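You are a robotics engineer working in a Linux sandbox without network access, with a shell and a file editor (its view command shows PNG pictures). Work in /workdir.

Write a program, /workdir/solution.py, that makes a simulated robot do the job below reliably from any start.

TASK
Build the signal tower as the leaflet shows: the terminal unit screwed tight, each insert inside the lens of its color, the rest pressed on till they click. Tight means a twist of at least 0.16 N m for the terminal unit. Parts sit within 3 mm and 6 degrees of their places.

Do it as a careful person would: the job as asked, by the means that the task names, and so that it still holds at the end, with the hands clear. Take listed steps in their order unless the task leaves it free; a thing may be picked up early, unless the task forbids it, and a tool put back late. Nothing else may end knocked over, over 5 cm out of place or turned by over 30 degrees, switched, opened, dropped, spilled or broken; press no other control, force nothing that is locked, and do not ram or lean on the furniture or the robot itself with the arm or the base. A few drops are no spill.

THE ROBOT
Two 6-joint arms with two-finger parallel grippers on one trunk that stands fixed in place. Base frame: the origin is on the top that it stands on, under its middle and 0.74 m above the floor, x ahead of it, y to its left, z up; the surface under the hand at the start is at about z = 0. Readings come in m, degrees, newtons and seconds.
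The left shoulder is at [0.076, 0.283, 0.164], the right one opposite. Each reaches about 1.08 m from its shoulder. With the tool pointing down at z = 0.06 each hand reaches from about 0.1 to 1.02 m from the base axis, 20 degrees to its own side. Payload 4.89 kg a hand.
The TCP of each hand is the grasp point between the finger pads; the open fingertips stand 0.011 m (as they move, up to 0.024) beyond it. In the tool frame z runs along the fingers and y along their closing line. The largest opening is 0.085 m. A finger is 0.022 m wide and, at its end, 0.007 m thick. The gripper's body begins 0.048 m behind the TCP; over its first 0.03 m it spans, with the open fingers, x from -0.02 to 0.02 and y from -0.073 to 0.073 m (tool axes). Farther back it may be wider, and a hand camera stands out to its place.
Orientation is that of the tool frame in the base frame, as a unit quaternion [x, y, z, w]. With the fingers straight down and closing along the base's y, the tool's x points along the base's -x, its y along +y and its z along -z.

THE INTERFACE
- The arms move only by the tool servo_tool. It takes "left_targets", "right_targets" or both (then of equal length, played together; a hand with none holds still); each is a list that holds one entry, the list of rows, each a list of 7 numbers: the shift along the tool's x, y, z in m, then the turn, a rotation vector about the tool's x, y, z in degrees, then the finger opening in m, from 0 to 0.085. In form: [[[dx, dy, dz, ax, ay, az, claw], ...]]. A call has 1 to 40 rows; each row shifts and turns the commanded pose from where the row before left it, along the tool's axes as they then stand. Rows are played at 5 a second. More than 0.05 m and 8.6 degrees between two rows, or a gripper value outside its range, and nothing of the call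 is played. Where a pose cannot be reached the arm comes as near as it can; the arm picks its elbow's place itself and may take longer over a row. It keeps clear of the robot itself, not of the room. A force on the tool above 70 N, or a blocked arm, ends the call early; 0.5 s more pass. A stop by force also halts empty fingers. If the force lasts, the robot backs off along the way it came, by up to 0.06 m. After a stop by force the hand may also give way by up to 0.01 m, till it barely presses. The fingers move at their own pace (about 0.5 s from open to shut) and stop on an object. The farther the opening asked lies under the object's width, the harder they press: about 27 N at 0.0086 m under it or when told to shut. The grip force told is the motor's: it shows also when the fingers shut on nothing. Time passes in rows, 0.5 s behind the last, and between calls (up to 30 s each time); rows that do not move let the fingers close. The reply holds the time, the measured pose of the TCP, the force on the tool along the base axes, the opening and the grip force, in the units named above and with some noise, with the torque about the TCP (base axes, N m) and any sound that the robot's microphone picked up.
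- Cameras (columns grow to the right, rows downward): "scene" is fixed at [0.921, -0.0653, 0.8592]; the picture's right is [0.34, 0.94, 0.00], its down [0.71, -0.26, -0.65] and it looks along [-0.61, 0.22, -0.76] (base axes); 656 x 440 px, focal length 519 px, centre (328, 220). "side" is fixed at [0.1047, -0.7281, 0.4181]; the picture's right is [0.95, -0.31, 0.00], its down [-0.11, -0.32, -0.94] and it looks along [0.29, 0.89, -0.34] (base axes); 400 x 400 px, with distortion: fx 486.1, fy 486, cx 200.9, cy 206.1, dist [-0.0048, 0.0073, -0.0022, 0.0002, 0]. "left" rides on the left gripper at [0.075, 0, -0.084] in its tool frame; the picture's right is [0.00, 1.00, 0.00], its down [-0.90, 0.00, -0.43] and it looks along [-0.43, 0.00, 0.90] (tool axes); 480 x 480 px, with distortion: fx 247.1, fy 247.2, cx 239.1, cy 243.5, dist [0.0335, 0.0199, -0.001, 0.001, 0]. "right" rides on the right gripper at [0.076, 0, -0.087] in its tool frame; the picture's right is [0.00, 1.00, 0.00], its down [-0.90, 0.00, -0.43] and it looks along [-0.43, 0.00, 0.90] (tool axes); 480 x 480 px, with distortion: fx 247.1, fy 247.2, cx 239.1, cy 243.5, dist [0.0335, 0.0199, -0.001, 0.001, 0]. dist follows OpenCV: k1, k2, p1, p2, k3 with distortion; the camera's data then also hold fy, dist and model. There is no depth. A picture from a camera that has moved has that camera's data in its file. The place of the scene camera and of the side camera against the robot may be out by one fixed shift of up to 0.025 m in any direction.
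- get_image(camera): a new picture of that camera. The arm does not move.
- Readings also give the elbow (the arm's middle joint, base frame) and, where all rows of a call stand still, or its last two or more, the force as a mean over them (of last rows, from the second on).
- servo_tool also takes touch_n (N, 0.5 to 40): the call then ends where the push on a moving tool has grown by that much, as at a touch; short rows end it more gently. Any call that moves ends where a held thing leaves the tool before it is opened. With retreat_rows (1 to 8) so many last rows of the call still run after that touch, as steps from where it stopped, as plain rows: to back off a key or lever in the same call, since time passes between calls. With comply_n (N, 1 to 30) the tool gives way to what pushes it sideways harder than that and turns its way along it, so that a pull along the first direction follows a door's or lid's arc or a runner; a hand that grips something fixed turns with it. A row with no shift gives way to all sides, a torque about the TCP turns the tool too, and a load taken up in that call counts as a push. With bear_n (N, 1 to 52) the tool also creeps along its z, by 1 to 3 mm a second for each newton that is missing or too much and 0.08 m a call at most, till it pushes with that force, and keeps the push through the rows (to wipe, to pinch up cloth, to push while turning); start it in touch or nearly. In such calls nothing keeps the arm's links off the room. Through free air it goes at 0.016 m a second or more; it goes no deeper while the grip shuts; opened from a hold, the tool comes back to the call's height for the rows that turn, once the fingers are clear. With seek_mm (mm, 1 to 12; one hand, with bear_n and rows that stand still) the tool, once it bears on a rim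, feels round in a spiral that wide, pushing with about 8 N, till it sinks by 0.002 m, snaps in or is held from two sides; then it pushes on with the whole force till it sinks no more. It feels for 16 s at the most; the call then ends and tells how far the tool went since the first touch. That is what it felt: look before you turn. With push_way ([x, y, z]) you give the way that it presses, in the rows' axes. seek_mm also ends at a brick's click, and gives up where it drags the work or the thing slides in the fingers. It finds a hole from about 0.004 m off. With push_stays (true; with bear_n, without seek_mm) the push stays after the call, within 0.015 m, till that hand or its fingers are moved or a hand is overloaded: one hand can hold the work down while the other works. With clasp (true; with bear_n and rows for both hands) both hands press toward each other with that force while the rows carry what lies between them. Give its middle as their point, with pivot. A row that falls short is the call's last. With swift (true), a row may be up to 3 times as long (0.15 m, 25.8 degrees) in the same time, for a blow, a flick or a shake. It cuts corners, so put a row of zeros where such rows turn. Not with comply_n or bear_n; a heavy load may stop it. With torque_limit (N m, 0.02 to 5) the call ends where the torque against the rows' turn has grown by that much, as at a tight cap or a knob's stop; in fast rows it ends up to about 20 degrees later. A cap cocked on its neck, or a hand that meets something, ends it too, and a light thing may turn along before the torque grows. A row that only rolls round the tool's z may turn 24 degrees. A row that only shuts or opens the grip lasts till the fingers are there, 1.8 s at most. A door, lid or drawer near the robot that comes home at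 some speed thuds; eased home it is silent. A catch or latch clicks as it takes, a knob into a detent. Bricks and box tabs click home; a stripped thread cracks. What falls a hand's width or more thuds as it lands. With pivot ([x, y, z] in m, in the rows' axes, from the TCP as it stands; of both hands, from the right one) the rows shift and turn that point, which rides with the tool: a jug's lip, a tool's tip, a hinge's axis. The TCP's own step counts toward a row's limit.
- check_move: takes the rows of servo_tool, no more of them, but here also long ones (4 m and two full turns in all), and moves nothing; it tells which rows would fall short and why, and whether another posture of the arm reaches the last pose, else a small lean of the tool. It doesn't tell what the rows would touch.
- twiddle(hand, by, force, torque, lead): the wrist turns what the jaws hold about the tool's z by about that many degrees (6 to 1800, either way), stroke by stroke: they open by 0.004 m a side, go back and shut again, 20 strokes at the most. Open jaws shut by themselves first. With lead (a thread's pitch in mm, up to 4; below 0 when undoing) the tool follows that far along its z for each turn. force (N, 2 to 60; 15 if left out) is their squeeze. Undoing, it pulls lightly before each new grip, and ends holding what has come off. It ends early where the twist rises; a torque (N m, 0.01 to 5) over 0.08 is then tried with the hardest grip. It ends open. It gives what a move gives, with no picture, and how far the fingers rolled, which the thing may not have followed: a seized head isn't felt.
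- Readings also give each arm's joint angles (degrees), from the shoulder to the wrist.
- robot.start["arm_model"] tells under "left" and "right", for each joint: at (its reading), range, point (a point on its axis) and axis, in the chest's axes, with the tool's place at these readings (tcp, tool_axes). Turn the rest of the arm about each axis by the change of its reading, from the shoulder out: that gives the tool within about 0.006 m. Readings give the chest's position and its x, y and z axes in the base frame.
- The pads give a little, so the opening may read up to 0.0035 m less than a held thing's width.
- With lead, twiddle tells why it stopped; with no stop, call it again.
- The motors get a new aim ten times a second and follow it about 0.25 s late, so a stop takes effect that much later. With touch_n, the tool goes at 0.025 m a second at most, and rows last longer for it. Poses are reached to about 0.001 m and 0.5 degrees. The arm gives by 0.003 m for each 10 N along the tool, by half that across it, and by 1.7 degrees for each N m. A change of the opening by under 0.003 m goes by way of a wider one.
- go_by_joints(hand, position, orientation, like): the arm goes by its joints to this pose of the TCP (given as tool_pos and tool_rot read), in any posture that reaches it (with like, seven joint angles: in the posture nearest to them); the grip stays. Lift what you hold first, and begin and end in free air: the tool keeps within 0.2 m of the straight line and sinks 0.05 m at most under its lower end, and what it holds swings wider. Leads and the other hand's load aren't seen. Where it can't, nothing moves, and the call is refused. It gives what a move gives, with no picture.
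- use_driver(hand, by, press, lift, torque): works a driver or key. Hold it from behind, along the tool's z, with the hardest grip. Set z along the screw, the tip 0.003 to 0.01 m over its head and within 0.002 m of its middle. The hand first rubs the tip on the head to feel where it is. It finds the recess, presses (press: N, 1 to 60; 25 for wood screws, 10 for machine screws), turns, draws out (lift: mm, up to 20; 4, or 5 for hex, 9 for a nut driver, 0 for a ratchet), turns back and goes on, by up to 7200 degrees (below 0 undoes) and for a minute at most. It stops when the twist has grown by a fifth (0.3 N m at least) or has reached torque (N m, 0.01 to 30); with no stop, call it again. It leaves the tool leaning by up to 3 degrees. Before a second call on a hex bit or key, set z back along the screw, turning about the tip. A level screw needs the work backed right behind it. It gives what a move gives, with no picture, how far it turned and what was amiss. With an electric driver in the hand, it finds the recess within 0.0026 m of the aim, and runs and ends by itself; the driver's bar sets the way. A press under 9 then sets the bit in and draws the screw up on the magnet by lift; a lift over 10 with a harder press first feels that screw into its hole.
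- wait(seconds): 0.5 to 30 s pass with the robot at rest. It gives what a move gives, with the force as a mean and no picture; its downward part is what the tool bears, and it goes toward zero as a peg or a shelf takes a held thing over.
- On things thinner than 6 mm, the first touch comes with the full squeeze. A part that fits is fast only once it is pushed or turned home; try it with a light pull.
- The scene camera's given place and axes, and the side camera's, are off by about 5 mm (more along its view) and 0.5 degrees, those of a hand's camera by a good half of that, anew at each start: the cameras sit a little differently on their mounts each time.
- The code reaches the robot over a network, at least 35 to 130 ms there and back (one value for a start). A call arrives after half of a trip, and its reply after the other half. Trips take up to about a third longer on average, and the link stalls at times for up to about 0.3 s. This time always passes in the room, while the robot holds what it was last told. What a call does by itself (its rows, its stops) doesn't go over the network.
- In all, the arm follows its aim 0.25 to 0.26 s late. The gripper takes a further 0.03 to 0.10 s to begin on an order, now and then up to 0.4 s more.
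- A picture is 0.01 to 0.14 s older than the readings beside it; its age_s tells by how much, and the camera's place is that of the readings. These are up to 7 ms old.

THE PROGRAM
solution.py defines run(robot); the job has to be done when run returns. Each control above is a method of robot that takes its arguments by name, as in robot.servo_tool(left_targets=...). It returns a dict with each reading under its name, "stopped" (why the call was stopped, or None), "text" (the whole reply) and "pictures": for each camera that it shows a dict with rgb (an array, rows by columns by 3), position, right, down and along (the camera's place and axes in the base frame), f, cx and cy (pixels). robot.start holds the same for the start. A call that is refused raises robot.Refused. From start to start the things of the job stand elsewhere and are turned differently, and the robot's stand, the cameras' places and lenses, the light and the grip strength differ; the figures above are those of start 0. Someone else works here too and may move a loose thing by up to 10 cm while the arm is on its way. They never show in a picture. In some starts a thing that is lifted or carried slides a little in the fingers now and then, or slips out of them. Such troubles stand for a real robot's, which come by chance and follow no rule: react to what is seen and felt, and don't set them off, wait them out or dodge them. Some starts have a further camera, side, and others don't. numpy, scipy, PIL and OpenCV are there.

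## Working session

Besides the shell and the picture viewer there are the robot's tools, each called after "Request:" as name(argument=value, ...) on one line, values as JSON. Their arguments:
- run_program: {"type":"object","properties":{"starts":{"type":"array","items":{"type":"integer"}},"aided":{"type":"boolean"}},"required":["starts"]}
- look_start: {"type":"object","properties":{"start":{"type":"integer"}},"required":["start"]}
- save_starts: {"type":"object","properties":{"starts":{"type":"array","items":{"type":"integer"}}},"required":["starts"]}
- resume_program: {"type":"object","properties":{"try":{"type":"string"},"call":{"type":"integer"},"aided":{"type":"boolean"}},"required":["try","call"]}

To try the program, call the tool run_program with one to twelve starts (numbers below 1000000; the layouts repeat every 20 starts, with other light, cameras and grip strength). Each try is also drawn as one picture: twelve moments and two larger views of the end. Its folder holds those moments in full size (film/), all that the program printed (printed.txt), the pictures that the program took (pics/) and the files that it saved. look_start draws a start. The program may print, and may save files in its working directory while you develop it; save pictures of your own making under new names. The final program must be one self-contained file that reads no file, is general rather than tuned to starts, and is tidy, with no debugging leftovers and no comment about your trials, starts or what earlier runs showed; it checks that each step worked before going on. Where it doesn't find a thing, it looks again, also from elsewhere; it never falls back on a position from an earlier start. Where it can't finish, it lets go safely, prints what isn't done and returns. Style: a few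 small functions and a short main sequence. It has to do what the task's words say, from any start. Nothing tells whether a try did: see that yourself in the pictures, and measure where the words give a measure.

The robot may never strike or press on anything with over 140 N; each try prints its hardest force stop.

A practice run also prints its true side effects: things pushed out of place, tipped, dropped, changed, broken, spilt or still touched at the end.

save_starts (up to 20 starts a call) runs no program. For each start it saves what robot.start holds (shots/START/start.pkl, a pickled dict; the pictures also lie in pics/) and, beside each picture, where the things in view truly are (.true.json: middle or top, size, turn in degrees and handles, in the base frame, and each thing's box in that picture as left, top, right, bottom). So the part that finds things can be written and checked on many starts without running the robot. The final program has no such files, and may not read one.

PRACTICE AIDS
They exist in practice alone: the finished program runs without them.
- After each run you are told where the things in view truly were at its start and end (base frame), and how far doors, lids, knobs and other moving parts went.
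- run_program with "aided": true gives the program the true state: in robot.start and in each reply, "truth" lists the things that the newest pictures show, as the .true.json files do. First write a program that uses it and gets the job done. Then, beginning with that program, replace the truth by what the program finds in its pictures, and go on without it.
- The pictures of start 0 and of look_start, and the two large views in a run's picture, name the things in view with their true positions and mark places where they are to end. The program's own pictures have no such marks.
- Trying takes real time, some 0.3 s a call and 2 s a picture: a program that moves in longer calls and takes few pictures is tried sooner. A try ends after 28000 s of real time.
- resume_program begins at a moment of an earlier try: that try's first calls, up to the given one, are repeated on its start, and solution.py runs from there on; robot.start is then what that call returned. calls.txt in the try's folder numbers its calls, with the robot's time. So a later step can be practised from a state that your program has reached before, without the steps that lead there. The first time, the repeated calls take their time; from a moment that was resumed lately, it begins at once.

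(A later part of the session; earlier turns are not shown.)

Request:
run_program(starts=[1,2,3,6,7,11,13,16], aided=true)

```text
start 1: the program ran to its end; ended at 1364 s after 698 calls; force stops 0; side effects: none; picture: runs/022_start1/film.png
truly, at the start (base frame, m): led insert middle [0.262, -0.115, 0.016], turned -2.0 degrees; led insert middle [0.019, 0.251, 0.016], turned 77.0 degrees; terminal unit middle [0.307, 0.091, 0.022], turned 112.0 degrees; lens module middle [0.174, -0.097, 0.026], turned -168.0 degrees; lens module middle [0.307, -0.17, 0.026], turned -4.0 degrees; lens module middle [0.216, -0.406, 0.026], turned 8.0 degrees; buzzer middle [0.138, 0.154, 0.019], turned -29.0 degrees; top cap middle [0.496, -0.172, 0.01], turned -175.0 degrees; leaflet middle [0.478, 0.32, 0.133], turned -90.0 degrees; lamp stand middle [0.33, 0.29, 0.006], turned -90.0 degrees
truly, at the end (base frame, m): led insert middle [0.26, 0.0, 0.082], turned 15.0 degrees; led insert middle [0.019, 0.251, 0.016], turned 77.0 degrees; terminal unit middle [0.26, 0.0, 0.052], turned 126.0 degrees; lens module middle [0.26, 0.0, 0.092], turned -104.0 degrees; lens module middle [0.261, 0.0, 0.138], turned 28.0 degrees; lens module middle [0.216, -0.406, 0.026], turned 8.0 degrees; buzzer middle [0.138, 0.154, 0.019], turned -29.0 degrees; top cap middle [0.496, -0.172, 0.01], turned -175.0 degrees; leaflet middle [0.478, 0.32, 0.133], turned -90.0 degrees; lamp stand middle [0.33, 0.29, 0.006], turned -90.0 degrees
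[ 82 t=146] DROP terminal unit [291.  60. 114.] tower [260.   0.]
[ 83 t=149] >>> the terminal unit slipped out of the fingers; trying again
[ 84 t=150] SEARCH  right
[161 t=335] DROP green lens [260.   0. 176.] tower [260.   0.]
[162 t=338] >>> the green lens slipped out of the fingers; trying again
[163 t=339] SEARCH  right
[185 t=380] SETDOWN green lens left
[202 t=405] SETDOWN green lens left
[212 t=416] >>> the green lens is not where it was; trying again
[223 t=430] SETDOWN green lens left
[240 t=450] SETDOWN green lens left
[257 t=469] SETDOWN green lens left
[330 t=590] DROP amber lens [260.  -0. 221.] tower [260.   0.]
[331 t=594] >>> the amber lens slipped out of the fingers; trying again
[332 t=595] SEARCH  right
[376 t=670] >>> not found: amber lens; trying again
[377 t=680] SEARCH  left
[421 t=763] >>> not found: amber lens; trying again
[422 t=774] SEARCH  right
[466 t=855] >>> not found: amber lens; trying again
[467 t=867] SEARCH  left
[508 t=946] >>> not found: amber lens; trying again
[509 t=958] SEARCH  right
[547 t=1031] >>> not found: amber lens; trying again
[548 t=1042] SEARCH  left
[589 t=1117] >>> not found: amber lens; trying again
[590 t=1127] SEARCH  right
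[628 t=1197] >>> not found: amber lens; trying again
[629 t=1207] SEARCH  left
[670 t=1282] >>> not found: amber lens; trying again
[671 t=1294] SEARCH  right
[683 t=1316] >>> the amber lens is not where it was; trying again
[691 t=1348] >>> the amber lens is not where it was; trying again
[695 t=1359] >>> the amber lens is not where it was; trying again
[695 t=1359] >>> Stopped: the amber lens could not be fitted. Not fitted: amber lens, red insert, red lens, buzzer, top cap.
[698 t=1364] cpu 357.3

start 2: the program ran to its end; ended at 1592 s after 799 calls; force stops 2, the hardest at 70 N; side effects: st buzzer on the floor; picture: runs/022_start2/film.png
truly, at the start (base frame, m): led insert middle [0.412, 0.259, 0.016], turned 92.0 degrees; led insert middle [0.229, 0.345, 0.016], turned -141.0 degrees; led insert middle [0.248, 0.048, 0.016], turned -134.0 degrees; terminal unit middle [0.389, -0.01, 0.022], turned 57.0 degrees; lens module middle [0.399, -0.314, 0.026], turned -89.0 degrees; lens module middle [0.158, -0.124, 0.026], turned -55.0 degrees; lens module middle [0.163, -0.229, 0.026], turned 68.0 degrees; buzzer middle [0.067, 0.225, 0.019], turned 80.0 degrees; top cap middle [0.316, -0.269, 0.01], turned -89.0 degrees; leaflet middle [0.582, 0.124, 0.133], turned -96.0 degrees
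truly, at the end (base frame, m): led insert middle [0.26, -0.05, 0.082], turned 77.0 degrees; led insert middle [0.26, -0.05, 0.126], turned -168.0 degrees; led insert middle [0.26, -0.05, 0.17], turned -149.0 degrees; terminal unit middle [0.26, -0.05, 0.052], turned 70.0 degrees; lens module middle [0.26, -0.05, 0.092], turned -44.0 degrees; lens module middle [0.26, -0.05, 0.136], turned -57.0 degrees; lens module middle [0.26, -0.05, 0.18], turned 84.0 degrees; buzzer middle [-1.379, 0.381, -0.713], turned -23.0 degrees; top cap middle [0.316, -0.269, 0.01], turned -89.0 degrees; lamp stand middle [0.33, 0.24, 0.006], turned -90.0 degrees; leaflet middle [0.582, 0.124, 0.133], turned -96.0 degrees
[ 88 t=179] >>> the terminal unit does not go into its place; trying again
[ 89 t=180] >>> the right arm was stopped: stopped in row 3 (right hand): the force on the tool passed its limit at 70 N (the readings are from after the stop); the comma
[ 90 t=181] >>> the right arm was stopped: stopped in row 3 (right hand): the force on the tool passed its limit at 70 N (the readings are from after the stop); the comma
[ 91 t=183] SETDOWN terminal unit right
[ 92 t=183] DROP terminal unit [ 368. -131.  115.] tower [260. -50.]
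[ 93 t=186] heard thud
[ 93 t=186] >>> the terminal unit slipped out of the fingers; trying again
[ 94 t=187] SEARCH  right
[198 t=416] DROP amber insert [260. -54. 179.] tower [260. -50.]
[199 t=418] >>> the amber insert slipped out of the fingers; trying again
[200 t=419] SEARCH  right
[248 t=491] DROP amber lens [259. -50. 180.] tower [260. -50.]
[304 t=585] DROP red lens [260. -50. 225.] tower [260. -50.]
[310 t=609] >>> the red lens does not go into its place; trying again
[311 t=610] heard pop
[311 t=610] SETDOWN red lens left
[359 t=692] DROP buzzer [243.   4. 263.] tower [260. -50.]
[360 t=696] heard thud, thud, thud, thud
[360 t=696] >>> the buzzer slipped out of the fingers; trying again
[361 t=697] heard thud
[361 t=697] SEARCH  right
[405 t=776] >>> not found: buzzer; trying again
[406 t=788] SEARCH  left
[450 t=875] >>> not found: buzzer; trying again
[451 t=885] SEARCH  right
[495 t=969] >>> not found: buzzer; trying again
[496 t=978] SEARCH  left
[537 t=1056] >>> not found: buzzer; trying again
[538 t=1066] SEARCH  right
[576 t=1137] >>> not found: buzzer; trying again
[577 t=1144] SEARCH  left
[621 t=1224] >>> not found: buzzer; trying again
[622 t=1235] SEARCH  right
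[663 t=1310] >>> not found: buzzer; trying again
[664 t=1319] SEARCH  left
[708 t=1401] >>> not found: buzzer; trying again
[709 t=1411] SEARCH  right
[724 t=1444] >>> the buzzer is not where it was; trying again
[725 t=1446] SEARCH  left
[763 t=1522] >>> not found: buzzer; trying again
[764 t=1529] SEARCH  right
[796 t=1581] >>> not found: buzzer; trying again
[796 t=1581] >>> Stopped: the buzzer could not be fitted. Not fitted: buzzer, top cap.
[799 t=1592] cpu 362.7

start 3: the program ran to its end; ended at 696 s after 402 calls; force stops 0; side effects: none; picture: runs/022_start3/film.png
truly, at the start (base frame, m): led insert middle [0.324, 0.145, 0.016], turned -176.0 degrees; led insert middle [0.226, -0.024, 0.016], turned 20.0 degrees; led insert middle [0.435, -0.024, 0.016], turned 9.0 degrees; terminal unit middle [0.352, -0.152, 0.022], turned -8.0 degrees; lens module middle [0.476, -0.188, 0.026], turned 46.0 degrees; lens module middle [0.439, -0.395, 0.026], turned -172.0 degrees; lens module middle [0.364, 0.076, 0.026], turned 2.0 degrees; buzzer middle [0.181, 0.233, 0.019], turned 32.0 degrees; top cap middle [0.074, -0.194, 0.01], turned -178.0 degrees; leaflet middle [0.609, 0.286, 0.133], turned -92.0 degrees; lamp stand middle [0.38, 0.24, 0.006], turned -90.0 degrees
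truly, at the end (base frame, m): led insert middle [0.31, -0.05, 0.082], turned 169.0 degrees; led insert middle [0.311, -0.051, 0.126], turned 6.0 degrees; led insert middle [0.31, -0.05, 0.17], turned -4.0 degrees; terminal unit middle [0.31, -0.05, 0.052], turned -36.0 degrees; lens module middle [0.31, -0.05, 0.092], turned 77.0 degrees; lens module middle [0.31, -0.05, 0.136], turned -112.0 degrees; lens module middle [0.31, -0.051, 0.18], turned -12.0 degrees; buzzer middle [0.311, -0.051, 0.217], turned 5.0 degrees; top cap middle [0.311, -0.051, 0.238], turned -146.0 degrees; lamp stand middle [0.38, 0.24, 0.006], turned -90.0 degrees; leaflet middle [0.609, 0.286, 0.133], turned -92.0 degrees
[ 74 t=135] >>> the terminal unit is not where it was; trying again
[ 78 t=144] >>> the terminal unit is not where it was; trying again
[223 t=424] DROP red insert [435. -23. 264.] tower [310. -50.]
[224 t=427] heard thud
[224 t=427] >>> the red insert slipped out of the fingers; trying again
[225 t=428] SEARCH  right
[268 t=492] DROP red lens [364.  76.  74.] tower [310. -50.]
[269 t=494] >>> the red lens slipped out of the fingers; trying again
[270 t=495] SEARCH  right
[316 t=557] DROP buzzer [263. 106. 190.] tower [310. -50.]
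[317 t=560] heard thud
[317 t=560] >>> the buzzer slipped out of the fingers; trying again
[318 t=561] SEARCH  right
[365 t=638] DROP top cap [  75. -194.   98.] tower [310. -50.]
[366 t=641] >>> the top cap slipped out of the fingers; trying again
[367 t=642] SEARCH  left
[399 t=692] >>> The signal tower is built.
[402 t=696] cpu 107.0

start 6: the program ran to its end; ended at 1327 s after 624 calls; force stops 0; side effects: st lamp green on the floor; picture: runs/022_start6/film.png
truly, at the start (base frame, m): led insert middle [0.088, 0.197, 0.016], turned 100.0 degrees; led insert middle [0.195, 0.13, 0.016], turned -62.0 degrees; led insert middle [0.366, 0.07, 0.016], turned -111.0 degrees; terminal unit middle [0.269, -0.051, 0.022], turned -93.0 degrees; lens module middle [0.168, -0.016, 0.026], turned 72.0 degrees; lens module middle [0.347, -0.2, 0.026], turned 43.0 degrees; lens module middle [0.427, -0.033, 0.026], turned 166.0 degrees; buzzer middle [0.253, 0.263, 0.019], turned 109.0 degrees; top cap middle [0.167, -0.111, 0.01], turned 71.0 degrees; leaflet middle [0.571, 0.334, 0.133], turned -74.0 degrees; lamp stand middle [0.33, 0.34, 0.006], turned -90.0 degrees
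truly, at the end (base frame, m): led insert middle [-0.72, 0.898, -0.73], turned 96.0 degrees; led insert middle [0.195, 0.13, 0.016], turned -62.0 degrees; led insert middle [0.366, 0.07, 0.016], turned -111.0 degrees; terminal unit middle [0.26, 0.05, 0.052], turned -96.0 degrees; lens module middle [0.168, -0.016, 0.026], turned 72.0 degrees; lens module middle [0.347, -0.2, 0.026], turned 43.0 degrees; lens module middle [0.427, -0.033, 0.026], turned 166.0 degrees; buzzer middle [0.253, 0.263, 0.019], turned 109.0 degrees; top cap middle [0.167, -0.111, 0.01], turned 71.0 degrees; leaflet middle [0.571, 0.334, 0.133], turned -74.0 degrees; lamp stand middle [0.33, 0.34, 0.006], turned -90.0 degrees
[ 82 t=144] DROP terminal unit [268. -17. 113.] tower [260.  50.]
[ 83 t=146] >>> the terminal unit slipped out of the fingers; trying again
[ 84 t=148] SEARCH  right
[137 t=299] DROP green insert [260.  51. 131.] tower [260.  50.]
[138 t=302] >>> the green insert slipped out of the fingers; trying again
[139 t=303] heard thud, thud
[139 t=303] SEARCH  right
[141 t=306] heard thud, thud
[183 t=381] >>> not found: green insert; trying again
[184 t=390] SEARCH  left
[228 t=472] >>> not found: green insert; trying again
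[229 t=482] SEARCH  right
[273 t=559] >>> not found: green insert; trying again
[274 t=570] SEARCH  left
[318 t=654] >>> not found: green insert; trying again
[319 t=667] SEARCH  right
[360 t=748] >>> not found: green insert; trying again
[361 t=760] SEARCH  left
[405 t=845] >>> not found: green insert; trying again
[406 t=859] SEARCH  right
[447 t=940] >>> not found: green insert; trying again
[448 t=952] SEARCH  left
[492 t=1037] >>> not found: green insert; trying again
[493 t=1050] SEARCH  right
[534 t=1127] >>> not found: green insert; trying again
[535 t=1138] SEARCH  left
[579 t=1221] >>> not found: green insert; trying again
[580 t=1234] SEARCH  right
[621 t=1313] >>> not found: green insert; trying again
[621 t=1313] >>> Stopped: the green insert could not be fitted. Not fitted: green insert, green lens, amber insert, amber lens, red insert, red lens, buzzer, top cap.
[624 t=1327] cpu 439.4

start 7: the program ran to its end; ended at 314 s after 189 calls; force stops 10, the hardest at 110 N; side effects: none; picture: runs/022_start7/film.png
truly, at the start (base frame, m): led insert middle [0.264, 0.149, 0.016], turned 69.0 degrees; led insert middle [0.179, 0.335, 0.016], turned 35.0 degrees; led insert middle [0.31, 0.181, 0.016], turned 137.0 degrees; terminal unit middle [0.437, 0.007, 0.022], turned 88.0 degrees; lens module middle [0.358, -0.147, 0.026], turned -42.0 degrees; lens module middle [0.164, -0.026, 0.026], turned 62.0 degrees; lens module middle [0.277, -0.311, 0.026], turned 37.0 degrees; buzzer middle [0.466, 0.133, 0.019], turned -106.0 degrees; top cap middle [0.461, -0.073, 0.01], turned -114.0 degrees; leaflet middle [0.66, 0.309, 0.133], turned -93.0 degrees; lamp stand middle [0.38, 0.34, 0.006], turned -90.0 degrees
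truly, at the end (base frame, m): led insert middle [0.264, 0.149, 0.016], turned 69.0 degrees; led insert middle [0.179, 0.335, 0.016], turned 35.0 degrees; led insert middle [0.31, 0.181, 0.016], turned 137.0 degrees; terminal unit middle [0.31, 0.05, 0.058], turned 102.0 degrees; lens module middle [0.358, -0.147, 0.026], turned -42.0 degrees; lens module middle [0.164, -0.026, 0.026], turned 62.0 degrees; lens module middle [0.277, -0.311, 0.026], turned 37.0 degrees; buzzer middle [0.466, 0.133, 0.019], turned -106.0 degrees; top cap middle [0.461, -0.073, 0.01], turned -114.0 degrees
[ 82 t=144] >>> the terminal unit slipped out of the fingers; trying again
[ 83 t=146] SEARCH  right
[103 t=178] >>> the terminal unit slipped out of the fingers; trying again
[104 t=180] SEARCH  right
[130 t=235] >>> the terminal unit does not go into its place; trying again
[131 t=236] >>> the right arm was stopped: stopped in row 3 (right hand): the force on the tool passed its limit at 70 N (the readings are from after the stop); the comma
[132 t=237] >>> the right arm was stopped: stopped in row 3 (right hand): the force on the tool passed its limit at 110 N (the readings are from after the stop); the comm
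[132 t=237] DROP terminal unit [307.  50. 156.] tower [310.  50.]
[135 t=240] >>> the right arm was stopped: stopped in row 3 (right hand): the force on the tool passed its limit at 70 N (the readings are from after the stop); the comma
[137 t=242] >>> the terminal unit slipped out of the fingers; trying again
[138 t=243] SEARCH  right
[157 t=272] >>> the right arm was stopped: stopped in row 3 (right hand): the force on the tool passed its limit at 70 N (the readings are from after the stop); the comma
[158 t=273] >>> the right arm was stopped: stopped in row 3 (right hand): the force on the tool passed its limit at 70 N (the readings are from after the stop); the comma
[159 t=274] >>> the right arm was stopped: stopped in row 2 (right hand): the force on the tool passed its limit at 70 N (the readings are from after the stop); the comma
[161 t=276] >>> the terminal unit slipped out of the fingers; trying again
[162 t=277] SEARCH  right
[181 t=305] >>> the right arm was stopped: stopped in row 3 (right hand): the force on the tool passed its limit at 70 N (the readings are from after the stop); the comma
[181 t=305] >>> Stopped: the terminal unit could not be fitted. Not fitted: terminal unit, green insert, green lens, amber insert, amber lens, red insert, red lens, buzze
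[182 t=306] >>> the right arm was stopped: stopped in row 3 (right hand): the force on the tool passed its limit at 70 N (the readings are from after the stop); the comma
[183 t=307] >>> the right arm was stopped: stopped in row 3 (right hand): the force on the tool passed its limit at 70 N (the readings are from after the stop); the comma
[189 t=314] cpu 82.1

start 11: the program ran to its end; ended at 1093 s after 620 calls; force stops 0; side effects: none; picture: runs/022_start11/film.png
truly, at the start (base frame, m): led insert middle [0.382, -0.04, 0.016], turned -87.0 degrees; led insert middle [0.403, 0.213, 0.016], turned -25.0 degrees; led insert middle [0.366, 0.045, 0.016], turned -165.0 degrees; terminal unit middle [0.307, 0.112, 0.022], turned 178.0 degrees; lens module middle [0.334, -0.11, 0.026], turned -150.0 degrees; lens module middle [0.264, -0.436, 0.026], turned 179.0 degrees; lens module middle [0.262, -0.304, 0.026], turned -73.0 degrees; buzzer middle [0.235, 0.317, 0.019], turned -145.0 degrees; top cap middle [0.531, -0.199, 0.01], turned 114.0 degrees; leaflet middle [0.595, 0.191, 0.133], turned -92.0 degrees; lamp stand middle [0.33, 0.29, 0.006], turned -90.0 degrees
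truly, at the end (base frame, m): led insert middle [0.261, 0.0, 0.082], turned 167.0 degrees; led insert middle [0.26, 0.0, 0.126], turned -26.0 degrees; led insert middle [0.26, 0.0, 0.17], turned -164.0 degrees; terminal unit middle [0.26, 0.0, 0.052], turned 73.0 degrees; lens module middle [0.26, 0.0, 0.092], turned -137.0 degrees; lens module middle [0.26, 0.0, 0.136], turned -93.0 degrees; lens module middle [0.26, 0.0, 0.18], turned -52.0 degrees; buzzer middle [0.26, 0.0, 0.217], turned 154.0 degrees; top cap middle [0.193, -0.185, 0.01], turned 163.0 degrees
[ 82 t=148] DROP terminal unit [268.  19. 128.] tower [260.   0.]
[ 83 t=152] >>> the terminal unit slipped out of the fingers; trying again
[ 84 t=153] SEARCH  right
[110 t=208] >>> the terminal unit does not go into its place; trying again
[111 t=209] SETDOWN terminal unit right
[135 t=262] >>> the terminal unit does not go into its place; trying again
[136 t=263] SETDOWN terminal unit right
[146 t=280] >>> the terminal unit is not where it was; trying again
[191 t=432] DROP green insert [261.   1. 134.] tower [260.   0.]
[192 t=434] heard thud
[192 t=434] >>> the green insert slipped out of the fingers; trying again
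[193 t=435] SEARCH  right
[236 t=502] DROP green lens [ 334. -110.   92.] tower [260.   0.]
[237 t=504] >>> the green lens slipped out of the fingers; trying again
[238 t=505] SEARCH  right
[308 t=610] DROP amber lens [ 266. -439.   94.] tower [260.   0.]
[309 t=612] >>> the amber lens slipped out of the fingers; trying again
[310 t=613] SEARCH  right
[347 t=669] >>> the red insert is not between the fingers; trying again
[351 t=674] >>> the red insert is not where it was; trying again
[392 t=752] DROP red lens [ 273. -201.  163.] tower [260.   0.]
[393 t=754] >>> the red lens slipped out of the fingers; trying again
[394 t=756] SEARCH  left
[433 t=812] >>> the left arm fell short; trying again
[476 t=880] DROP top cap [344. -32. 263.] tower [260.   0.]
[477 t=884] heard thud
[477 t=884] >>> the top cap slipped out of the fingers; trying again
[478 t=885] SEARCH  right
[504 t=940] >>> the top cap does not go into its place; trying again
[505 t=942] SETDOWN top cap right
[520 t=961] >>> the top cap is not between the fingers; trying again
[538 t=1002] >>> the top cap does not go into its place; trying again
[539 t=1003] SETDOWN top cap right
[554 t=1022] >>> the top cap is not between the fingers; trying again
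[563 t=1032] >>> the top cap is not between the fingers; trying again
[572 t=1041] >>> the top cap is not between the fingers; trying again
[581 t=1051] >>> the top cap is not between the fingers; trying again
[590 t=1060] >>> the top cap is not between the fingers; trying again
[599 t=1069] >>> the top cap is not between the fingers; trying again
[608 t=1079] >>> the top cap is not between the fingers; trying again
[617 t=1088] >>> the top cap is not between the fingers; trying again
[617 t=1088] >>> Stopped: the top cap could not be fitted. Not fitted: top cap.
[620 t=1092] cpu 157.3

start 13: the program ran to its end; ended at 417 s after 180 calls; force stops 0; side effects: none; picture: runs/022_start13/film.png
truly, at the start (base frame, m): led insert middle [0.274, 0.158, 0.016], turned 100.0 degrees; led insert middle [0.313, 0.178, 0.016], turned 68.0 degrees; led insert middle [0.294, 0.31, 0.016], turned -124.0 degrees; terminal unit middle [0.142, 0.14, 0.022], turned -137.0 degrees; lens module middle [0.035, -0.155, 0.026], turned 135.0 degrees; lens module middle [0.027, -0.247, 0.026], turned 84.0 degrees; lens module middle [0.248, 0.045, 0.026], turned 152.0 degrees; buzzer middle [0.099, 0.248, 0.019], turned -49.0 degrees; top cap middle [0.241, -0.209, 0.01], turned -127.0 degrees; leaflet middle [0.484, 0.281, 0.133], turned -93.0 degrees; lamp stand middle [0.23, 0.29, 0.006], turned -90.0 degrees
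truly, at the end (base frame, m): led insert middle [0.16, 0.0, 0.082], turned 70.0 degrees; led insert middle [0.313, 0.178, 0.016], turned 68.0 degrees; led insert middle [0.294, 0.31, 0.016], turned -124.0 degrees; terminal unit middle [0.16, 0.0, 0.052], turned -162.0 degrees; lens module middle [-0.025, -0.084, 0.027], turned 87.0 degrees; lens module middle [0.027, -0.247, 0.026], turned 84.0 degrees; lens module middle [0.248, 0.045, 0.026], turned 152.0 degrees; buzzer middle [0.099, 0.248, 0.019], turned -49.0 degrees; top cap middle [0.241, -0.209, 0.01], turned -127.0 degrees
[ 68 t=130] >>> the terminal unit is not where it was; trying again
[ 80 t=147] DROP terminal unit [116. 124. 114.] tower [160.   0.]
[ 81 t=149] heard thud
[ 81 t=149] >>> the terminal unit slipped out of the fingers; trying again
[ 82 t=150] SEARCH  right
[159 t=368] DROP green lens [132. -22. 167.] tower [160.   0.]
[160 t=371] heard thud
[160 t=371] >>> the green lens slipped out of the fingers; trying again
[161 t=373] SEARCH  right
[167 t=378] >>> no hand gets at the green lens; trying again
[168 t=383] >>> no hand gets at the green lens; trying again
[169 t=385] >>> no hand gets at the green lens; trying again
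[170 t=388] >>> no hand gets at the green lens; trying again
[171 t=391] >>> no hand gets at the green lens; trying again
[172 t=393] >>> no hand gets at the green lens; trying again
[173 t=396] >>> no hand gets at the green lens; trying again
[174 t=399] >>> no hand gets at the green lens; trying again
[175 t=402] >>> no hand gets at the green lens; trying again
[176 t=406] >>> no hand gets at the green lens; trying again
[177 t=409] >>> no hand gets at the green lens; trying again
[177 t=409] >>> Stopped: the green lens could not be fitted. Not fitted: green lens, amber insert, amber lens, red insert, red lens, buzzer, top cap.
[180 t=417] cpu 111.4

start 16: the program ran to its end; ended at 1154 s after 668 calls; force stops 0; side effects: none; picture: runs/022_start16/film.png
truly, at the start (base frame, m): led insert middle [0.35, -0.153, 0.016], turned -143.0 degrees; led insert middle [0.277, 0.017, 0.016], turned 143.0 degrees; led insert middle [0.34, 0.323, 0.016], turned -60.0 degrees; terminal unit middle [0.264, 0.327, 0.022], turned 39.0 degrees; lens module middle [0.269, -0.532, 0.026], turned 134.0 degrees; lens module middle [0.209, -0.257, 0.026], turned -176.0 degrees; lens module middle [0.4, -0.269, 0.026], turned 168.0 degrees; buzzer middle [0.212, 0.195, 0.019], turned 69.0 degrees; top cap middle [0.224, -0.371, 0.01], turned -176.0 degrees; leaflet middle [0.516, 0.162, 0.133], turned -89.0 degrees; lamp stand middle [0.33, 0.19, 0.006], turned -90.0 degrees
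truly, at the end (base frame, m): led insert middle [0.259, -0.1, 0.082], turned -128.0 degrees; led insert middle [0.26, -0.1, 0.126], turned 127.0 degrees; led insert middle [0.26, -0.1, 0.17], turned -118.0 degrees; terminal unit middle [0.26, -0.1, 0.052], turned -4.0 degrees; lens module middle [0.26, -0.1, 0.092], turned -122.0 degrees; lens module middle [0.26, -0.1, 0.136], turned -163.0 degrees; lens module middle [0.26, -0.1, 0.18], turned -112.0 degrees; buzzer middle [0.261, -0.099, 0.236], turned 159.0 degrees; top cap middle [0.261, -0.099, 0.215], turned -54.0 degrees; leaflet middle [0.516, 0.162, 0.133], turned -89.0 degrees; lamp stand middle [0.33, 0.19, 0.006], turned -90.0 degrees
[243 t=505] >>> the red lens slipped out of the fingers; trying again
[244 t=506] SEARCH  left
[293 t=589] DROP buzzer [234. 133. 141.] tower [ 260. -100.]
[294 t=592] >>> the buzzer slipped out of the fingers; trying again
[295 t=593] SEARCH  right
[337 t=651] >>> the right arm fell short; trying again
[353 t=669] DROP top cap [264. -94. 286.] tower [ 260. -100.]
[354 t=672] >>> the top cap slipped out of the fingers; trying again
[355 t=673] SEARCH  right
[380 t=710] heard snap, pop
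[390 t=722] STACK top cap seen [1.7 1.8] q 0.95 (1.6,2.0,239|1) [0, 1, 1, 1, 1, 1]
[405 t=743] >>> the top cap is not home; trying again
[432 t=779] >>> the top cap is not home; trying again
[459 t=813] >>> the top cap is not home; trying again
[486 t=848] >>> the top cap is not home; trying again
[497 t=860] heard thud
[498 t=862] >>> the top cap slipped out of the fingers; trying again
[499 t=862] SEARCH  right
[523 t=900] >>> the top cap is not where it was; trying again
[542 t=928] heard thud
[549 t=939] >>> the top cap is not home; trying again
[550 t=940] SEARCH  right
[569 t=970] SETDOWN top cap right
[592 t=1011] >>> the top cap is not where it was; trying again
[621 t=1074] >>> the top cap is not home; trying again
[622 t=1075] SEARCH  right
[665 t=1148] >>> the top cap is not between the fingers; trying again
[665 t=1148] >>> Stopped: the top cap could not be fitted. Not fitted: top cap.
[668 t=1154] cpu 142.4
```

```bash
cd /workdir && sed -n '/PUT ON terminal/,/^\[ 94/p' runs/022_start2/detail.txt | cut -c1-330 | head -20; echo; sed -n '/PUT ON terminal/,/^\[138/p' runs/022_start7/detail.txt | cut -c1-300 | head -50; echo; grep -h "seek_mm" runs/021_start*/detail.txt runs/020_start*/detail.txt | cut -c1-330
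```

```text
[ 71 t=108] === PUT ON terminal unit  right
[ 71 t=108] hover terminal unit  right
[ 73 t=144]   hover -> right [ 0.3895 -0.0108  0.0277 30.      0.    ]
[ 74 t=144]   fine pick terminal unit [388.8, -10.1, 21.5] err [-0.2, -0.1, -0.5] moved [0.0, -0.0, 0.0, 0.0, 0.0] q 0.72
[ 77 t=149] servo_tool {'touch_n': 5} [389.9, -10.6, 28.6] F [-0.1, -0.3, -0.1] w 0.0772 []
[ 87 t=162] servo_tool {'touch_n': 7} [259.3, -50.1, 63.7] F [1.6, 6.2, -3.6] w 0.0539 ['stopped in row 13 (right hand): TOUCH']
[ 88 t=179] servo_tool {'bear_n': 7, 'seek_mm': 4} [259.1, -49.8, 63.3] F [-5.1, -3.1, 5.5] w 0.0539 ['the right tool went since the first touch: [-0.0002, 0.0002, -0.0004]']
[ 88 t=179] >>> the terminal unit does not go into its place; trying again
[ 89 t=180] servo_tool {} [259.2, -49.8, 65.2] F [1.2, 0.0, 2.3] w 0.0539 ['stops so far: 1, the hardest at 70 N', 'stopped in row 3 (right hand): the force on the tool passed its limit at 70 N (the readings are from after the stop)']
[ 89 t=180] >>> the right arm was stopped: stopped in row 3 (right hand): the force on the tool passed its limit at 70 N (the readings are from after the stop); the commanded pose is now the measured one; trying again
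[ 90 t=181] servo_tool {} [258.7, -50.0, 66.5] F [-0.9, -2.0, 0.9] w 0.0539 ['stops so far: 2, the hardest at 70 N', 'stopped in row 3 (right hand): the force on the tool passed its limit at 70 N (the readings are from after the stop)']
[ 90 t=181]     TRACK slide terminal unit [-0.5  0.   6.   0.7] -> [-1.4  0.1  8.5 -0.6] tcp [259. -50.  66.] 
[ 90 t=181] >>> the right arm was stopped: stopped in row 3 (right hand): the force on the tool passed its limit at 70 N (the readings are from after the stop); the commanded pose is now the measured one; trying again
[ 91 t=183] servo_tool {} [259.1, -49.9, 140.7] F [-0.1, -0.3, -0.3] w 0.0539 ['stops so far: 2, the hardest at 70 N']
[ 91 t=183] SETDOWN terminal unit right
[ 92 t=183] DROP terminal unit [ 368. -131.  115.] tower [260. -50.]
[ 93 t=186] servo_tool {} [367.0, -129.5, 117.6] F [1.2, 0.0, -0.2] w 0.0 ['heard: thud', 'stops so far: 2, the hardest at 70 N']
[ 93 t=186] heard thud
[ 93 t=186]     TRACK slide terminal unit [-1.4  0.1  8.5 -0.6] -> [ 1.1  9.9 95.6 -0.3] tcp [ 367. -130.  118.] 
[ 93 t=186] >>> the terminal unit slipped out of the fingers; trying again

[ 71 t=99] === PUT ON terminal unit  right
[ 71 t=99] hover terminal unit  right
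[ 73 t=133]   hover -> right [ 0.4368  0.0068  0.0277 60.      0.    ]
[ 74 t=133]   fine pick terminal unit [437.0, 7.1, 21.5] err [0.0, 0.1, -0.5] moved [0.0, 0.0, 0.0, 0.0, 0.0] q 0.70
[ 74 t=133]   fine pick buzzer [466.4, 132.3, 18.5] err [0.4, -0.7, -0.5] moved [0.8, -0.4, 0.0, 0.0, 0.0] q 0.71
[ 74 t=133]   fine pick top cap [460.9, -72.7, 10.0] err [-0.1, 0.3, 0.0] moved [0.4, -0.5, 0.0, 0.0, 0.0] q 0.97
[ 77 t=138] servo_tool {'touch_n': 5} [436.6, 7.2, 27.4] F [-0.5, 0.2, -0.4] w 0.0774 []
[ 81 t=143] servo_tool {} [437.1, 6.9, 103.3] F [0.3, 0.0, 1.1] w 0.0 ['stopped in row 3 (right hand): the held thing left the tool']
[ 82 t=144] >>> the terminal unit slipped out of the fingers; trying again
[ 83 t=146] SEARCH  right
[ 92 t=158]   find terminal unit [398.8, 27.1, 21.5] err [0.8, 1.1, -0.5]
[ 92 t=158] === PUT ON terminal unit  right
[ 92 t=158] hover terminal unit  right
[ 94 t=167]   hover -> right [ 0.3988  0.0271  0.0277 15.      0.    ]
[ 95 t=167]   fine pick terminal unit [397.9, 26.6, 21.5] err [-0.1, 0.6, -0.5] moved [-0.0, 0.0, 0.0, 0.0, 0.0] q 0.74
[ 98 t=172] servo_tool {'touch_n': 5} [398.6, 27.6, 27.6] F [-0.8, 0.3, 1.2] w 0.0768 []
[102 t=177] servo_tool {} [397.9, 26.2, 101.9] F [-0.5, 0.0, 0.4] w 0.0003 ['stopped in row 3 (right hand): the held thing left the tool']
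[103 t=178] >>> the terminal unit slipped out of the fingers; trying again
[104 t=180] SEARCH  right
[113 t=190]   find terminal unit [402.0, 34.8, 21.5] err [0.0, 0.8, -0.5]
[113 t=190] === PUT ON terminal unit  right
[113 t=190] hover terminal unit  right
[115 t=200]   hover -> right [ 0.402   0.0348  0.0277 15.      0.    ]
[116 t=200]   fine pick terminal unit [401.7, 34.1, 21.5] err [-0.3, 0.1, -0.5] moved [-0.1, -0.0, 0.0, 0.0, 0.0] q 0.72
[116 t=200]   fine pick top cap [460.1, -72.7, 10.0] err [-0.9, 0.3, 0.0] moved [-0.4, -0.4, 0.0, 0.0, 0.0] q 0.88
[119 t=205] servo_tool {'touch_n': 5} [402.2, 34.8, 27.8] F [0.6, -0.5, 0.5] w 0.0766 []
[129 t=218] servo_tool {'touch_n': 7} [310.1, 50.0, 63.9] F [-0.3, -0.4, 0.4] w 0.0536 ['stopped in row 14 (right hand): TOUCH']
[130 t=235] servo_tool {'bear_n': 7, 'seek_mm': 4} [310.1, 50.1, 63.4] F [4.8, 6.5, -3.1] w 0.0536 ['the right tool went since the first touch: [0.0, 0.0001, -0.0005]']
[130 t=235] >>> the terminal unit does not go into its place; trying again
[131 t=236] servo_tool {} [308.4, 50.2, 70.8] F [-0.6, 1.1, 0.4] w 0.0536 ['stops so far: 1, the hardest at 70 N', 'stopped in row 3 (right hand): the force on the tool passed its limit at 70 N (the readings are from after the stop)']
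[131 t=236]     TRACK slide terminal unit [ 0.4  0.   6.2 -0.3] -> [-1.7 -0.1 12.8 -0.8] tcp [308.  50.  71.] 
[131 t=236] >>> the right arm was stopped: stopped in row 3 (right hand): the force on the tool passed its limit at 70 N (the readings are from after the stop); the commanded pose is now the measured one; trying again
[132 t=237] servo_tool {} [306.9, 49.9, 80.7] F [-5.9, -3.7, -4.3] w 0.0534 ['stops so far: 2, the hardest at 110 N', 'stopped in row 3 (right hand): the force on the tool passed its limit at 110 N (the readings are from after the stop)']
[132 t=237]     TRACK slide terminal unit [-1.7 -0.1 12.8 -0.8] -> [-3.5  0.3 22.6 -1.2] tcp [307.  50.  81.] 
[132 t=237] >>> the right arm was stopped: stopped in row 3 (right hand): the force on the tool passed its limit at 110 N (the readings are from after the stop); the commanded pose is now the measured one; trying again
[132 t=237] DROP terminal unit [307.  50. 156.] tower [310.  50.]
[133 t=238] servo_tool {} [307.6, 49.9, 79.9] F [1.0, 0.2, -0.7] w 0.0527 ['stops so far: 3, the hardest at 110 N', 'stopped in row 3 (right hand): the force on the tool passed its limit at 70 N (the readings are from after the stop)']
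[134 t=239] servo_tool {} [307.6, 49.9, 79.9] F [0.0, 0.6, -0.2] w 0.0527 ['stops so far: 3, the hardest at 110 N']
[135 t=240] servo_tool {} [306.1, 50.1, 87.1] F [-0.1, 1.3, -0.1] w 0.0527 ['stops so far: 4, the hardest at 110 N', 'stopped in row 3 (right hand): the force on the tool passed its limit at 70 N (the readings are from after the stop)']
[135 t=240]     TRACK slide terminal unit [-3.5  0.3 22.6 -1.2] -> [-4.6 -0.1 29.  -1.4] tcp [306.  50.  87.] 
[135 t=240] >>> the right arm was stopped: stopped in row 3 (right hand): the force on the tool passed its limit at 70 N (the readings are from after the stop); the commanded pose is now the measured one; trying again
[136 t=241] servo_tool {} [306.6, 50.3, 133.6] F [0.1, 0.0, 0.0] w 0.0 ['stops so far: 4, the hardest at 110 N', 'stopped in row 3 (right hand): the held thing left the tool']
[136 t=241]     TRACK slide terminal unit [-4.6 -0.1 29.  -1.4] -> [-4.9 -0.7 75.5 -1.2] tcp [307.  50. 134.] 
[137 t=242] wait {'seconds': 0.5} [306.4, 50.2, 132.3] F [0.3, 0.3, -0.1] w 0.0 ['stops so far: 4, the hardest at 110 N']
[137 t=242] >>> the terminal unit slipped out of the fingers; trying again
[138 t=243] servo_tool {} [307.3, 50.9, 207.5] F [-0.2, -0.2, 0.0] w 0.0 ['stops so far: 4, the hardest at 110 N']
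[147 t=254] === PUT ON terminal unit  right
[147 t=254] hover terminal unit  right
[149 t=263] servo_tool {} [310.9, 50.8, 136.4] F [-0.4, -0.4, -0.5] w 0.0847 ['stops so far: 4, the hardest at 110 N']
[149 t=263]   hover -> right [ 0.3108  0.0505  0.0612 45.      0.    ]

[104 t=181] servo_tool {'bear_n': 7, 'seek_mm': 4} [309.9, 149.9, 64.8] F [-0.1, 1.2, -0.4] w 0.0534 ['the right tool went since the first touch: [-0.0001, 0.0, 0.0]', 'stopped in row 2 (right hand): it sank and bears again, or is held from two sides']
[ 88 t=150] servo_tool {'bear_n': 7, 'seek_mm': 4} [309.3, 49.8, 64.9] F [0.5, -0.4, 1.2] w 0.0538 ['the right tool went since the first touch: [0.0, -0.0001, 0.0]', 'stopped in row 2 (right hand): it sank and bears again, or is held from two sides']
[313 t=555] servo_tool {'bear_n': 20, 'seek_mm': 4} [313.4, 55.9, 197.1] F [-0.3, -0.7, 5.0] w 0.0536 ['the right tool went since the first touch: [0.0008, 0.0039, -0.0009]']
[ 88 t=156] servo_tool {'bear_n': 7, 'seek_mm': 4} [310.6, -50.1, 64.3] F [-0.8, 1.7, 0.5] w 0.0537 ['the right tool went since the first touch: [-0.0004, -0.0001, 0.0]', 'stopped in row 2 (right hand): it sank and bears again, or is held from two sides']
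[101 t=164] servo_tool {'bear_n': 7, 'seek_mm': 4} [260.2, 100.1, 63.6] F [0.5, 0.8, -0.6] w 0.0537 ['the right tool went since the first touch: [0.0, -0.0001, 0.0]', 'stopped in row 2 (right hand): it sank and bears again, or is held from two sides']
[131 t=300] servo_tool {'bear_n': 7, 'seek_mm': 4} [242.3, 110.4, 98.2] F [-0.2, -1.6, 7.5] w 0.0188 ['the right tool went since the first touch: [-0.0013, 0.0002, -0.0001]']
[193 t=392] servo_tool {'bear_n': 7, 'seek_mm': 4} [259.9, 100.2, 144.0] F [0.7, -0.4, 0.3] w 0.0186 ['the right tool went since the first touch: [0.0, -0.0007, -0.005]', 'stopped in row 2 (right hand): it sank and bears again, or is held from two sides']
[ 88 t=151] servo_tool {'bear_n': 7, 'seek_mm': 4} [309.2, 50.0, 63.3] F [0.7, 0.3, -1.6] w 0.0536 ['the right tool went since the first touch: [0.0001, -0.0001, 0.0]', 'stopped in row 2 (right hand): it sank and bears again, or is held from two sides']
[209 t=421] servo_tool {'bear_n': 7, 'seek_mm': 4} [308.9, 52.3, 188.0] F [-0.5, -2.7, 7.4] w 0.019 ['the right tool went since the first touch: [-0.0018, 0.0028, 0.0]']
[ 85 t=151] servo_tool {'bear_n': 7, 'seek_mm': 4} [260.2, -104.2, 67.3] F [0.4, 0.1, 1.5] w 0.0535 ['the right tool went since the first touch: [0.0, 0.0, 0.0]', 'stopped in row 2 (right hand): it sank and bears again, or is held from two sides']
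```

```bash
cd /workdir && sed -n '/^\[ 82 t=148\] DROP/,/^\[160/p' runs/022_start11/detail.txt | cut -c1-230 | head -42; echo; sed -n '/^\[476 t=880\] DROP/,/^\[563/p' runs/022_start11/detail.txt | cut -c1-200 | head -40
```

```text
[ 82 t=148] DROP terminal unit [268.  19. 128.] tower [260.   0.]
[ 83 t=152]     TRACK slide terminal unit [-0.2 -0.1  7.3 -0.1] -> [-98.1 165.6 101.3  15.8] tcp [268.  19. 129.] 
[ 83 t=152] >>> the terminal unit slipped out of the fingers; trying again
[ 84 t=153] SEARCH  right
[ 93 t=164]   find terminal unit [345.6, 197.4, 26.5] yaw 233 lean 90.0 err [1.6, 1.4, -1.5] true tilt 16
[ 93 t=164] === PUT ON terminal unit  right
[ 93 t=164] hover terminal unit  right
[ 95 t=172]   hover -> right [  0.3489   0.2017   0.0384 413.3129 -30.    ]
[ 96 t=172]   fine pick terminal unit [345.5, 193.0, 26.5] yaw 279 lean 90.0 err [1.5, -3.0, -1.5] true tilt 16 moved [0.2, 0.1, 0.0, 36.0, 0.0] q 0.56
[ 96 t=172]   fine pick green insert [382.5, -39.5, 15.5] err [0.5, 0.5, -0.5] moved [-0.5, -0.2, 0.0, 0.0, 0.0] q 0.73
[ 96 t=172]   fine pick amber insert [403.4, 212.4, 15.5] err [0.4, -0.6, -0.5] moved [-1.5, -1.1, 0.0, 0.0, 0.0] q 0.79
[ 96 t=172]   fine pick red insert [366.8, 44.8, 15.5] err [0.8, -0.2, -0.5] moved [-0.0, -0.5, 0.0, 0.0, 0.0] q 0.80
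[ 99 t=178] servo_tool {'touch_n': 5} [347.9, 195.6, 39.5] F [0.0, 1.0, 0.8] w 0.0774 []
[105 t=185]     TRACK slide terminal unit [ -2.8  -0.1  12.  -12.6] -> [-2.6 -0.7 12.  46.8] tcp [250.  -7. 133.] 
[109 t=191] servo_tool {'touch_n': 7} [249.1, -6.3, 76.9] F [-0.6, 0.2, 0.1] w 0.0538 ['stopped in row 8 (right hand): TOUCH']
[110 t=208] servo_tool {'bear_n': 7, 'seek_mm': 4} [248.0, -1.8, 75.4] F [-4.9, -2.0, 7.1] w 0.0533 ['the right tool went since the first touch: [-0.0012, 0.0048, -0.0012]']
[110 t=208]     TRACK slide terminal unit [-2.6 -0.7 12.  46.8] -> [-3.7  0.  11.2 41.9] tcp [248.  -2.  75.] 
[110 t=208] >>> the terminal unit does not go into its place; trying again
[111 t=209] SETDOWN terminal unit right
[113 t=213]     TRACK slide terminal unit [-3.7  0.  11.2 41.9] -> [ -3.7  -0.1  11.8 -17.8] tcp [ 130. -133.  115.] 
[115 t=218] servo_tool {'touch_n': 3} [128.5, -132.4, 38.5] F [0.8, 0.1, 0.3] w 0.0533 ['stopped in row 16 (right hand): TOUCH']
[118 t=221] === PUT ON terminal unit  right
[118 t=221] hover terminal unit  right
[120 t=227]   hover -> right [  0.1317  -0.1315   0.0334  30.     -60.    ]
[121 t=227]   fine pick terminal unit [124.3, -134.7, 26.5] yaw 35 lean -90.0 err [1.3, 1.3, 4.5] moved [0.1, -0.0, 0.0, 6.6, 0.0] q 0.63
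[124 t=232] servo_tool {'touch_n': 5} [132.1, -128.9, 34.4] F [-0.3, 0.2, 0.3] w 0.0772 []
[130 t=239]     TRACK slide terminal unit [ -5.   -0.4  16.4 -59. ] -> [-4.5 -0.3 16.4 59.7] tcp [253.  -1. 136.] 
[134 t=245] servo_tool {'touch_n': 7} [252.7, -0.4, 82.3] F [-0.5, -0.4, -0.3] w 0.0537 ['stopped in row 7 (right hand): TOUCH']
[135 t=262] servo_tool {'bear_n': 7, 'seek_mm': 4} [252.6, -1.3, 82.4] F [1.3, -0.2, 5.3] w 0.0537 ['the right tool went since the first touch: [0.0, -0.0007, 0.0]']
[135 t=262] >>> the terminal unit does not go into its place; trying again
[136 t=263] SETDOWN terminal unit right
[140 t=271] servo_tool {'touch_n': 3} [117.9, -136.0, 38.3] F [1.1, 0.8, -0.5] w 0.0537 ['stopped in row 11 (right hand): TOUCH']
[143 t=274] === PUT ON terminal unit  right
[143 t=274] hover terminal unit  right
[145 t=280]   hover -> right [ 0.124  -0.136   0.0277 45.      0.    ]
[146 t=280]   fine put_on terminal unit [136.6, -131.8, 21.5] err [6.6, 1.2, -5.5] true tilt 90 moved [12.6, 4.2, 0.0, 0.0, 0.0] q 0.75
[146 t=280]   find terminal unit [131.3, -132.8, 26.5] yaw 358 lean 90.0 err [1.3, 0.2, -0.5] true tilt 90
[146 t=280] >>> the terminal unit is not where it was; trying again
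[147 t=282] === PUT ON terminal unit  right
[147 t=282] hover terminal unit  right
[149 t=287]   hover -> right [  0.126   -0.1325   0.0384 357.5222  30.    ]
[150 t=287]   fine pick terminal unit [131.7, -134.0, 26.5] yaw 360 lean 90.0 err [1.7, -1.0, -0.5] true tilt 90 moved [0.0, 0.0, 0.0, 0.0, 0.0] q 0.91

[476 t=880] DROP top cap [344. -32. 263.] tower [260.   0.]
[477 t=884] servo_tool {} [341.8, -34.8, 263.3] F [-0.6, 0.3, 1.0] w 0.0 ['heard: thud']
[477 t=884] heard thud
[477 t=884]     TRACK slide top cap [-0.1 -0.3 13.  -0.3] -> [ 99.  -43.3 253.3 179.8] tcp [342. -35. 263.] 
[477 t=884] >>> the top cap slipped out of the fingers; trying again
[478 t=885] SEARCH  right
[487 t=897]   find top cap [288.5, -129.0, 10.0] err [-0.5, -0.0, 0.0] true tilt 180
[487 t=897] === PUT ON top cap  right
[487 t=897] hover top cap  right
[489 t=902]   hover -> right [ 0.2885 -0.129   0.0237 30.      0.    ]
[490 t=902]   fine pick top cap [289.3, -126.5, 10.0] err [0.3, 2.5, 0.0] true tilt 180 moved [0.2, 0.2, 0.0, 0.0, 0.0] q 0.42
[493 t=908] servo_tool {'touch_n': 5} [289.4, -128.8, 24.6] F [-0.6, 0.0, -0.1] w 0.0772 []
[495 t=908]   fine put_on top cap [290.1, -127.3, 10.0] err [1.1, 1.7, 0.0] true tilt 180 moved [0.9, -0.6, 0.0, 0.0, 0.0] q 0.26
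[503 t=923] servo_tool {'touch_n': 20} [261.2, 1.9, 258.4] F [-0.2, -0.4, 2.6] w 0.053 ['stopped in row 19 (right hand): TOUCH']
[504 t=940] servo_tool {'bear_n': 20, 'seek_mm': 4} [261.5, 0.6, 258.2] F [0.9, 1.1, 8.6] w 0.053 ['the right tool went since the first touch: [0.0, -0.0009, 0.0]']
[504 t=940] >>> the top cap does not go into its place; trying again
[505 t=942] SETDOWN top cap right
[509 t=950] servo_tool {'touch_n': 3} [195.6, -184.3, 23.2] F [-0.2, -0.2, 0.1] w 0.053 ['stopped in row 14 (right hand): TOUCH']
[512 t=953] === PUT ON top cap  right
[512 t=953] hover top cap  right
[514 t=955]   hover -> right [ 0.196  -0.184   0.0237 30.      0.    ]
[515 t=955]   fine pick top cap [193.9, -183.7, 10.0] err [0.9, 1.3, 0.0] true tilt 180 moved [0.1, -0.1, 0.0, 0.0, 0.0] q 0.49
[518 t=960] servo_tool {'touch_n': 5} [194.9, -184.4, 23.2] F [-0.1, -0.4, 1.2] w 0.0772 []
[520 t=961]   fine put_on top cap [195.1, -182.9, 10.0] err [2.1, 2.1, 0.0] true tilt 180 moved [1.3, 0.7, 0.0, 0.0, 0.0] q 0.20
[520 t=961] >>> the top cap is not between the fingers; trying again
[521 t=962] === PUT ON top cap  right
[521 t=962] hover top cap  right
[523 t=964]   hover -> right [ 0.1938 -0.1836  0.0237 30.      0.    ]
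[524 t=964]   fine pick top cap [193.8, -184.4, 10.0] err [0.8, 0.6, 0.0] true tilt 180 moved [-2.6, -1.7, 0.0, 0.0, 0.0] q 0.46
[527 t=969] servo_tool {'touch_n': 5} [198.1, -182.8, 23.0] F [-1.0, 0.3, 0.6] w 0.0771 []
[529 t=970]   fine put_on top cap [194.8, -182.7, 10.0] err [1.8, 2.3, 0.0] true tilt 180 moved [-1.6, -0.0, 0.0, 0.0, 0.0] q 0.25
[537 t=984] servo_tool {'touch_n': 20} [261.6, 0.2, 258.1] F [-0.9, -0.6, 2.2] w 0.0534 ['stopped in row 18 (right hand): TOUCH']
[538 t=1002] servo_tool {'bear_n': 20, 'seek_mm': 4} [261.3, -1.6, 258.1] F [-0.2, 1.7, 7.2] w 0.0534 ['the right tool went since the first touch: [-0.0001, -0.0009, 0.0]']
[538 t=1002] >>> the top cap does not go into its place; trying again
[539 t=1003] SETDOWN top cap right
[543 t=1012] servo_tool {'touch_n': 3} [196.4, -183.1, 22.9] F [-0.6, 0.0, 0.8] w 0.0534 ['stopped in row 16 (right hand): TOUCH']
[546 t=1015] === PUT ON top cap  right
[546 t=1015] hover top cap  right
[548 t=1016]   hover -> right [ 0.196  -0.184   0.0237 30.      0.    ]
[549 t=1016]   fine pick top cap [194.7, -185.8, 10.0] err [1.7, -0.8, 0.0] true tilt 180 moved [1.0, -1.7, 0.0, 0.0, 0.0] q 0.48
```

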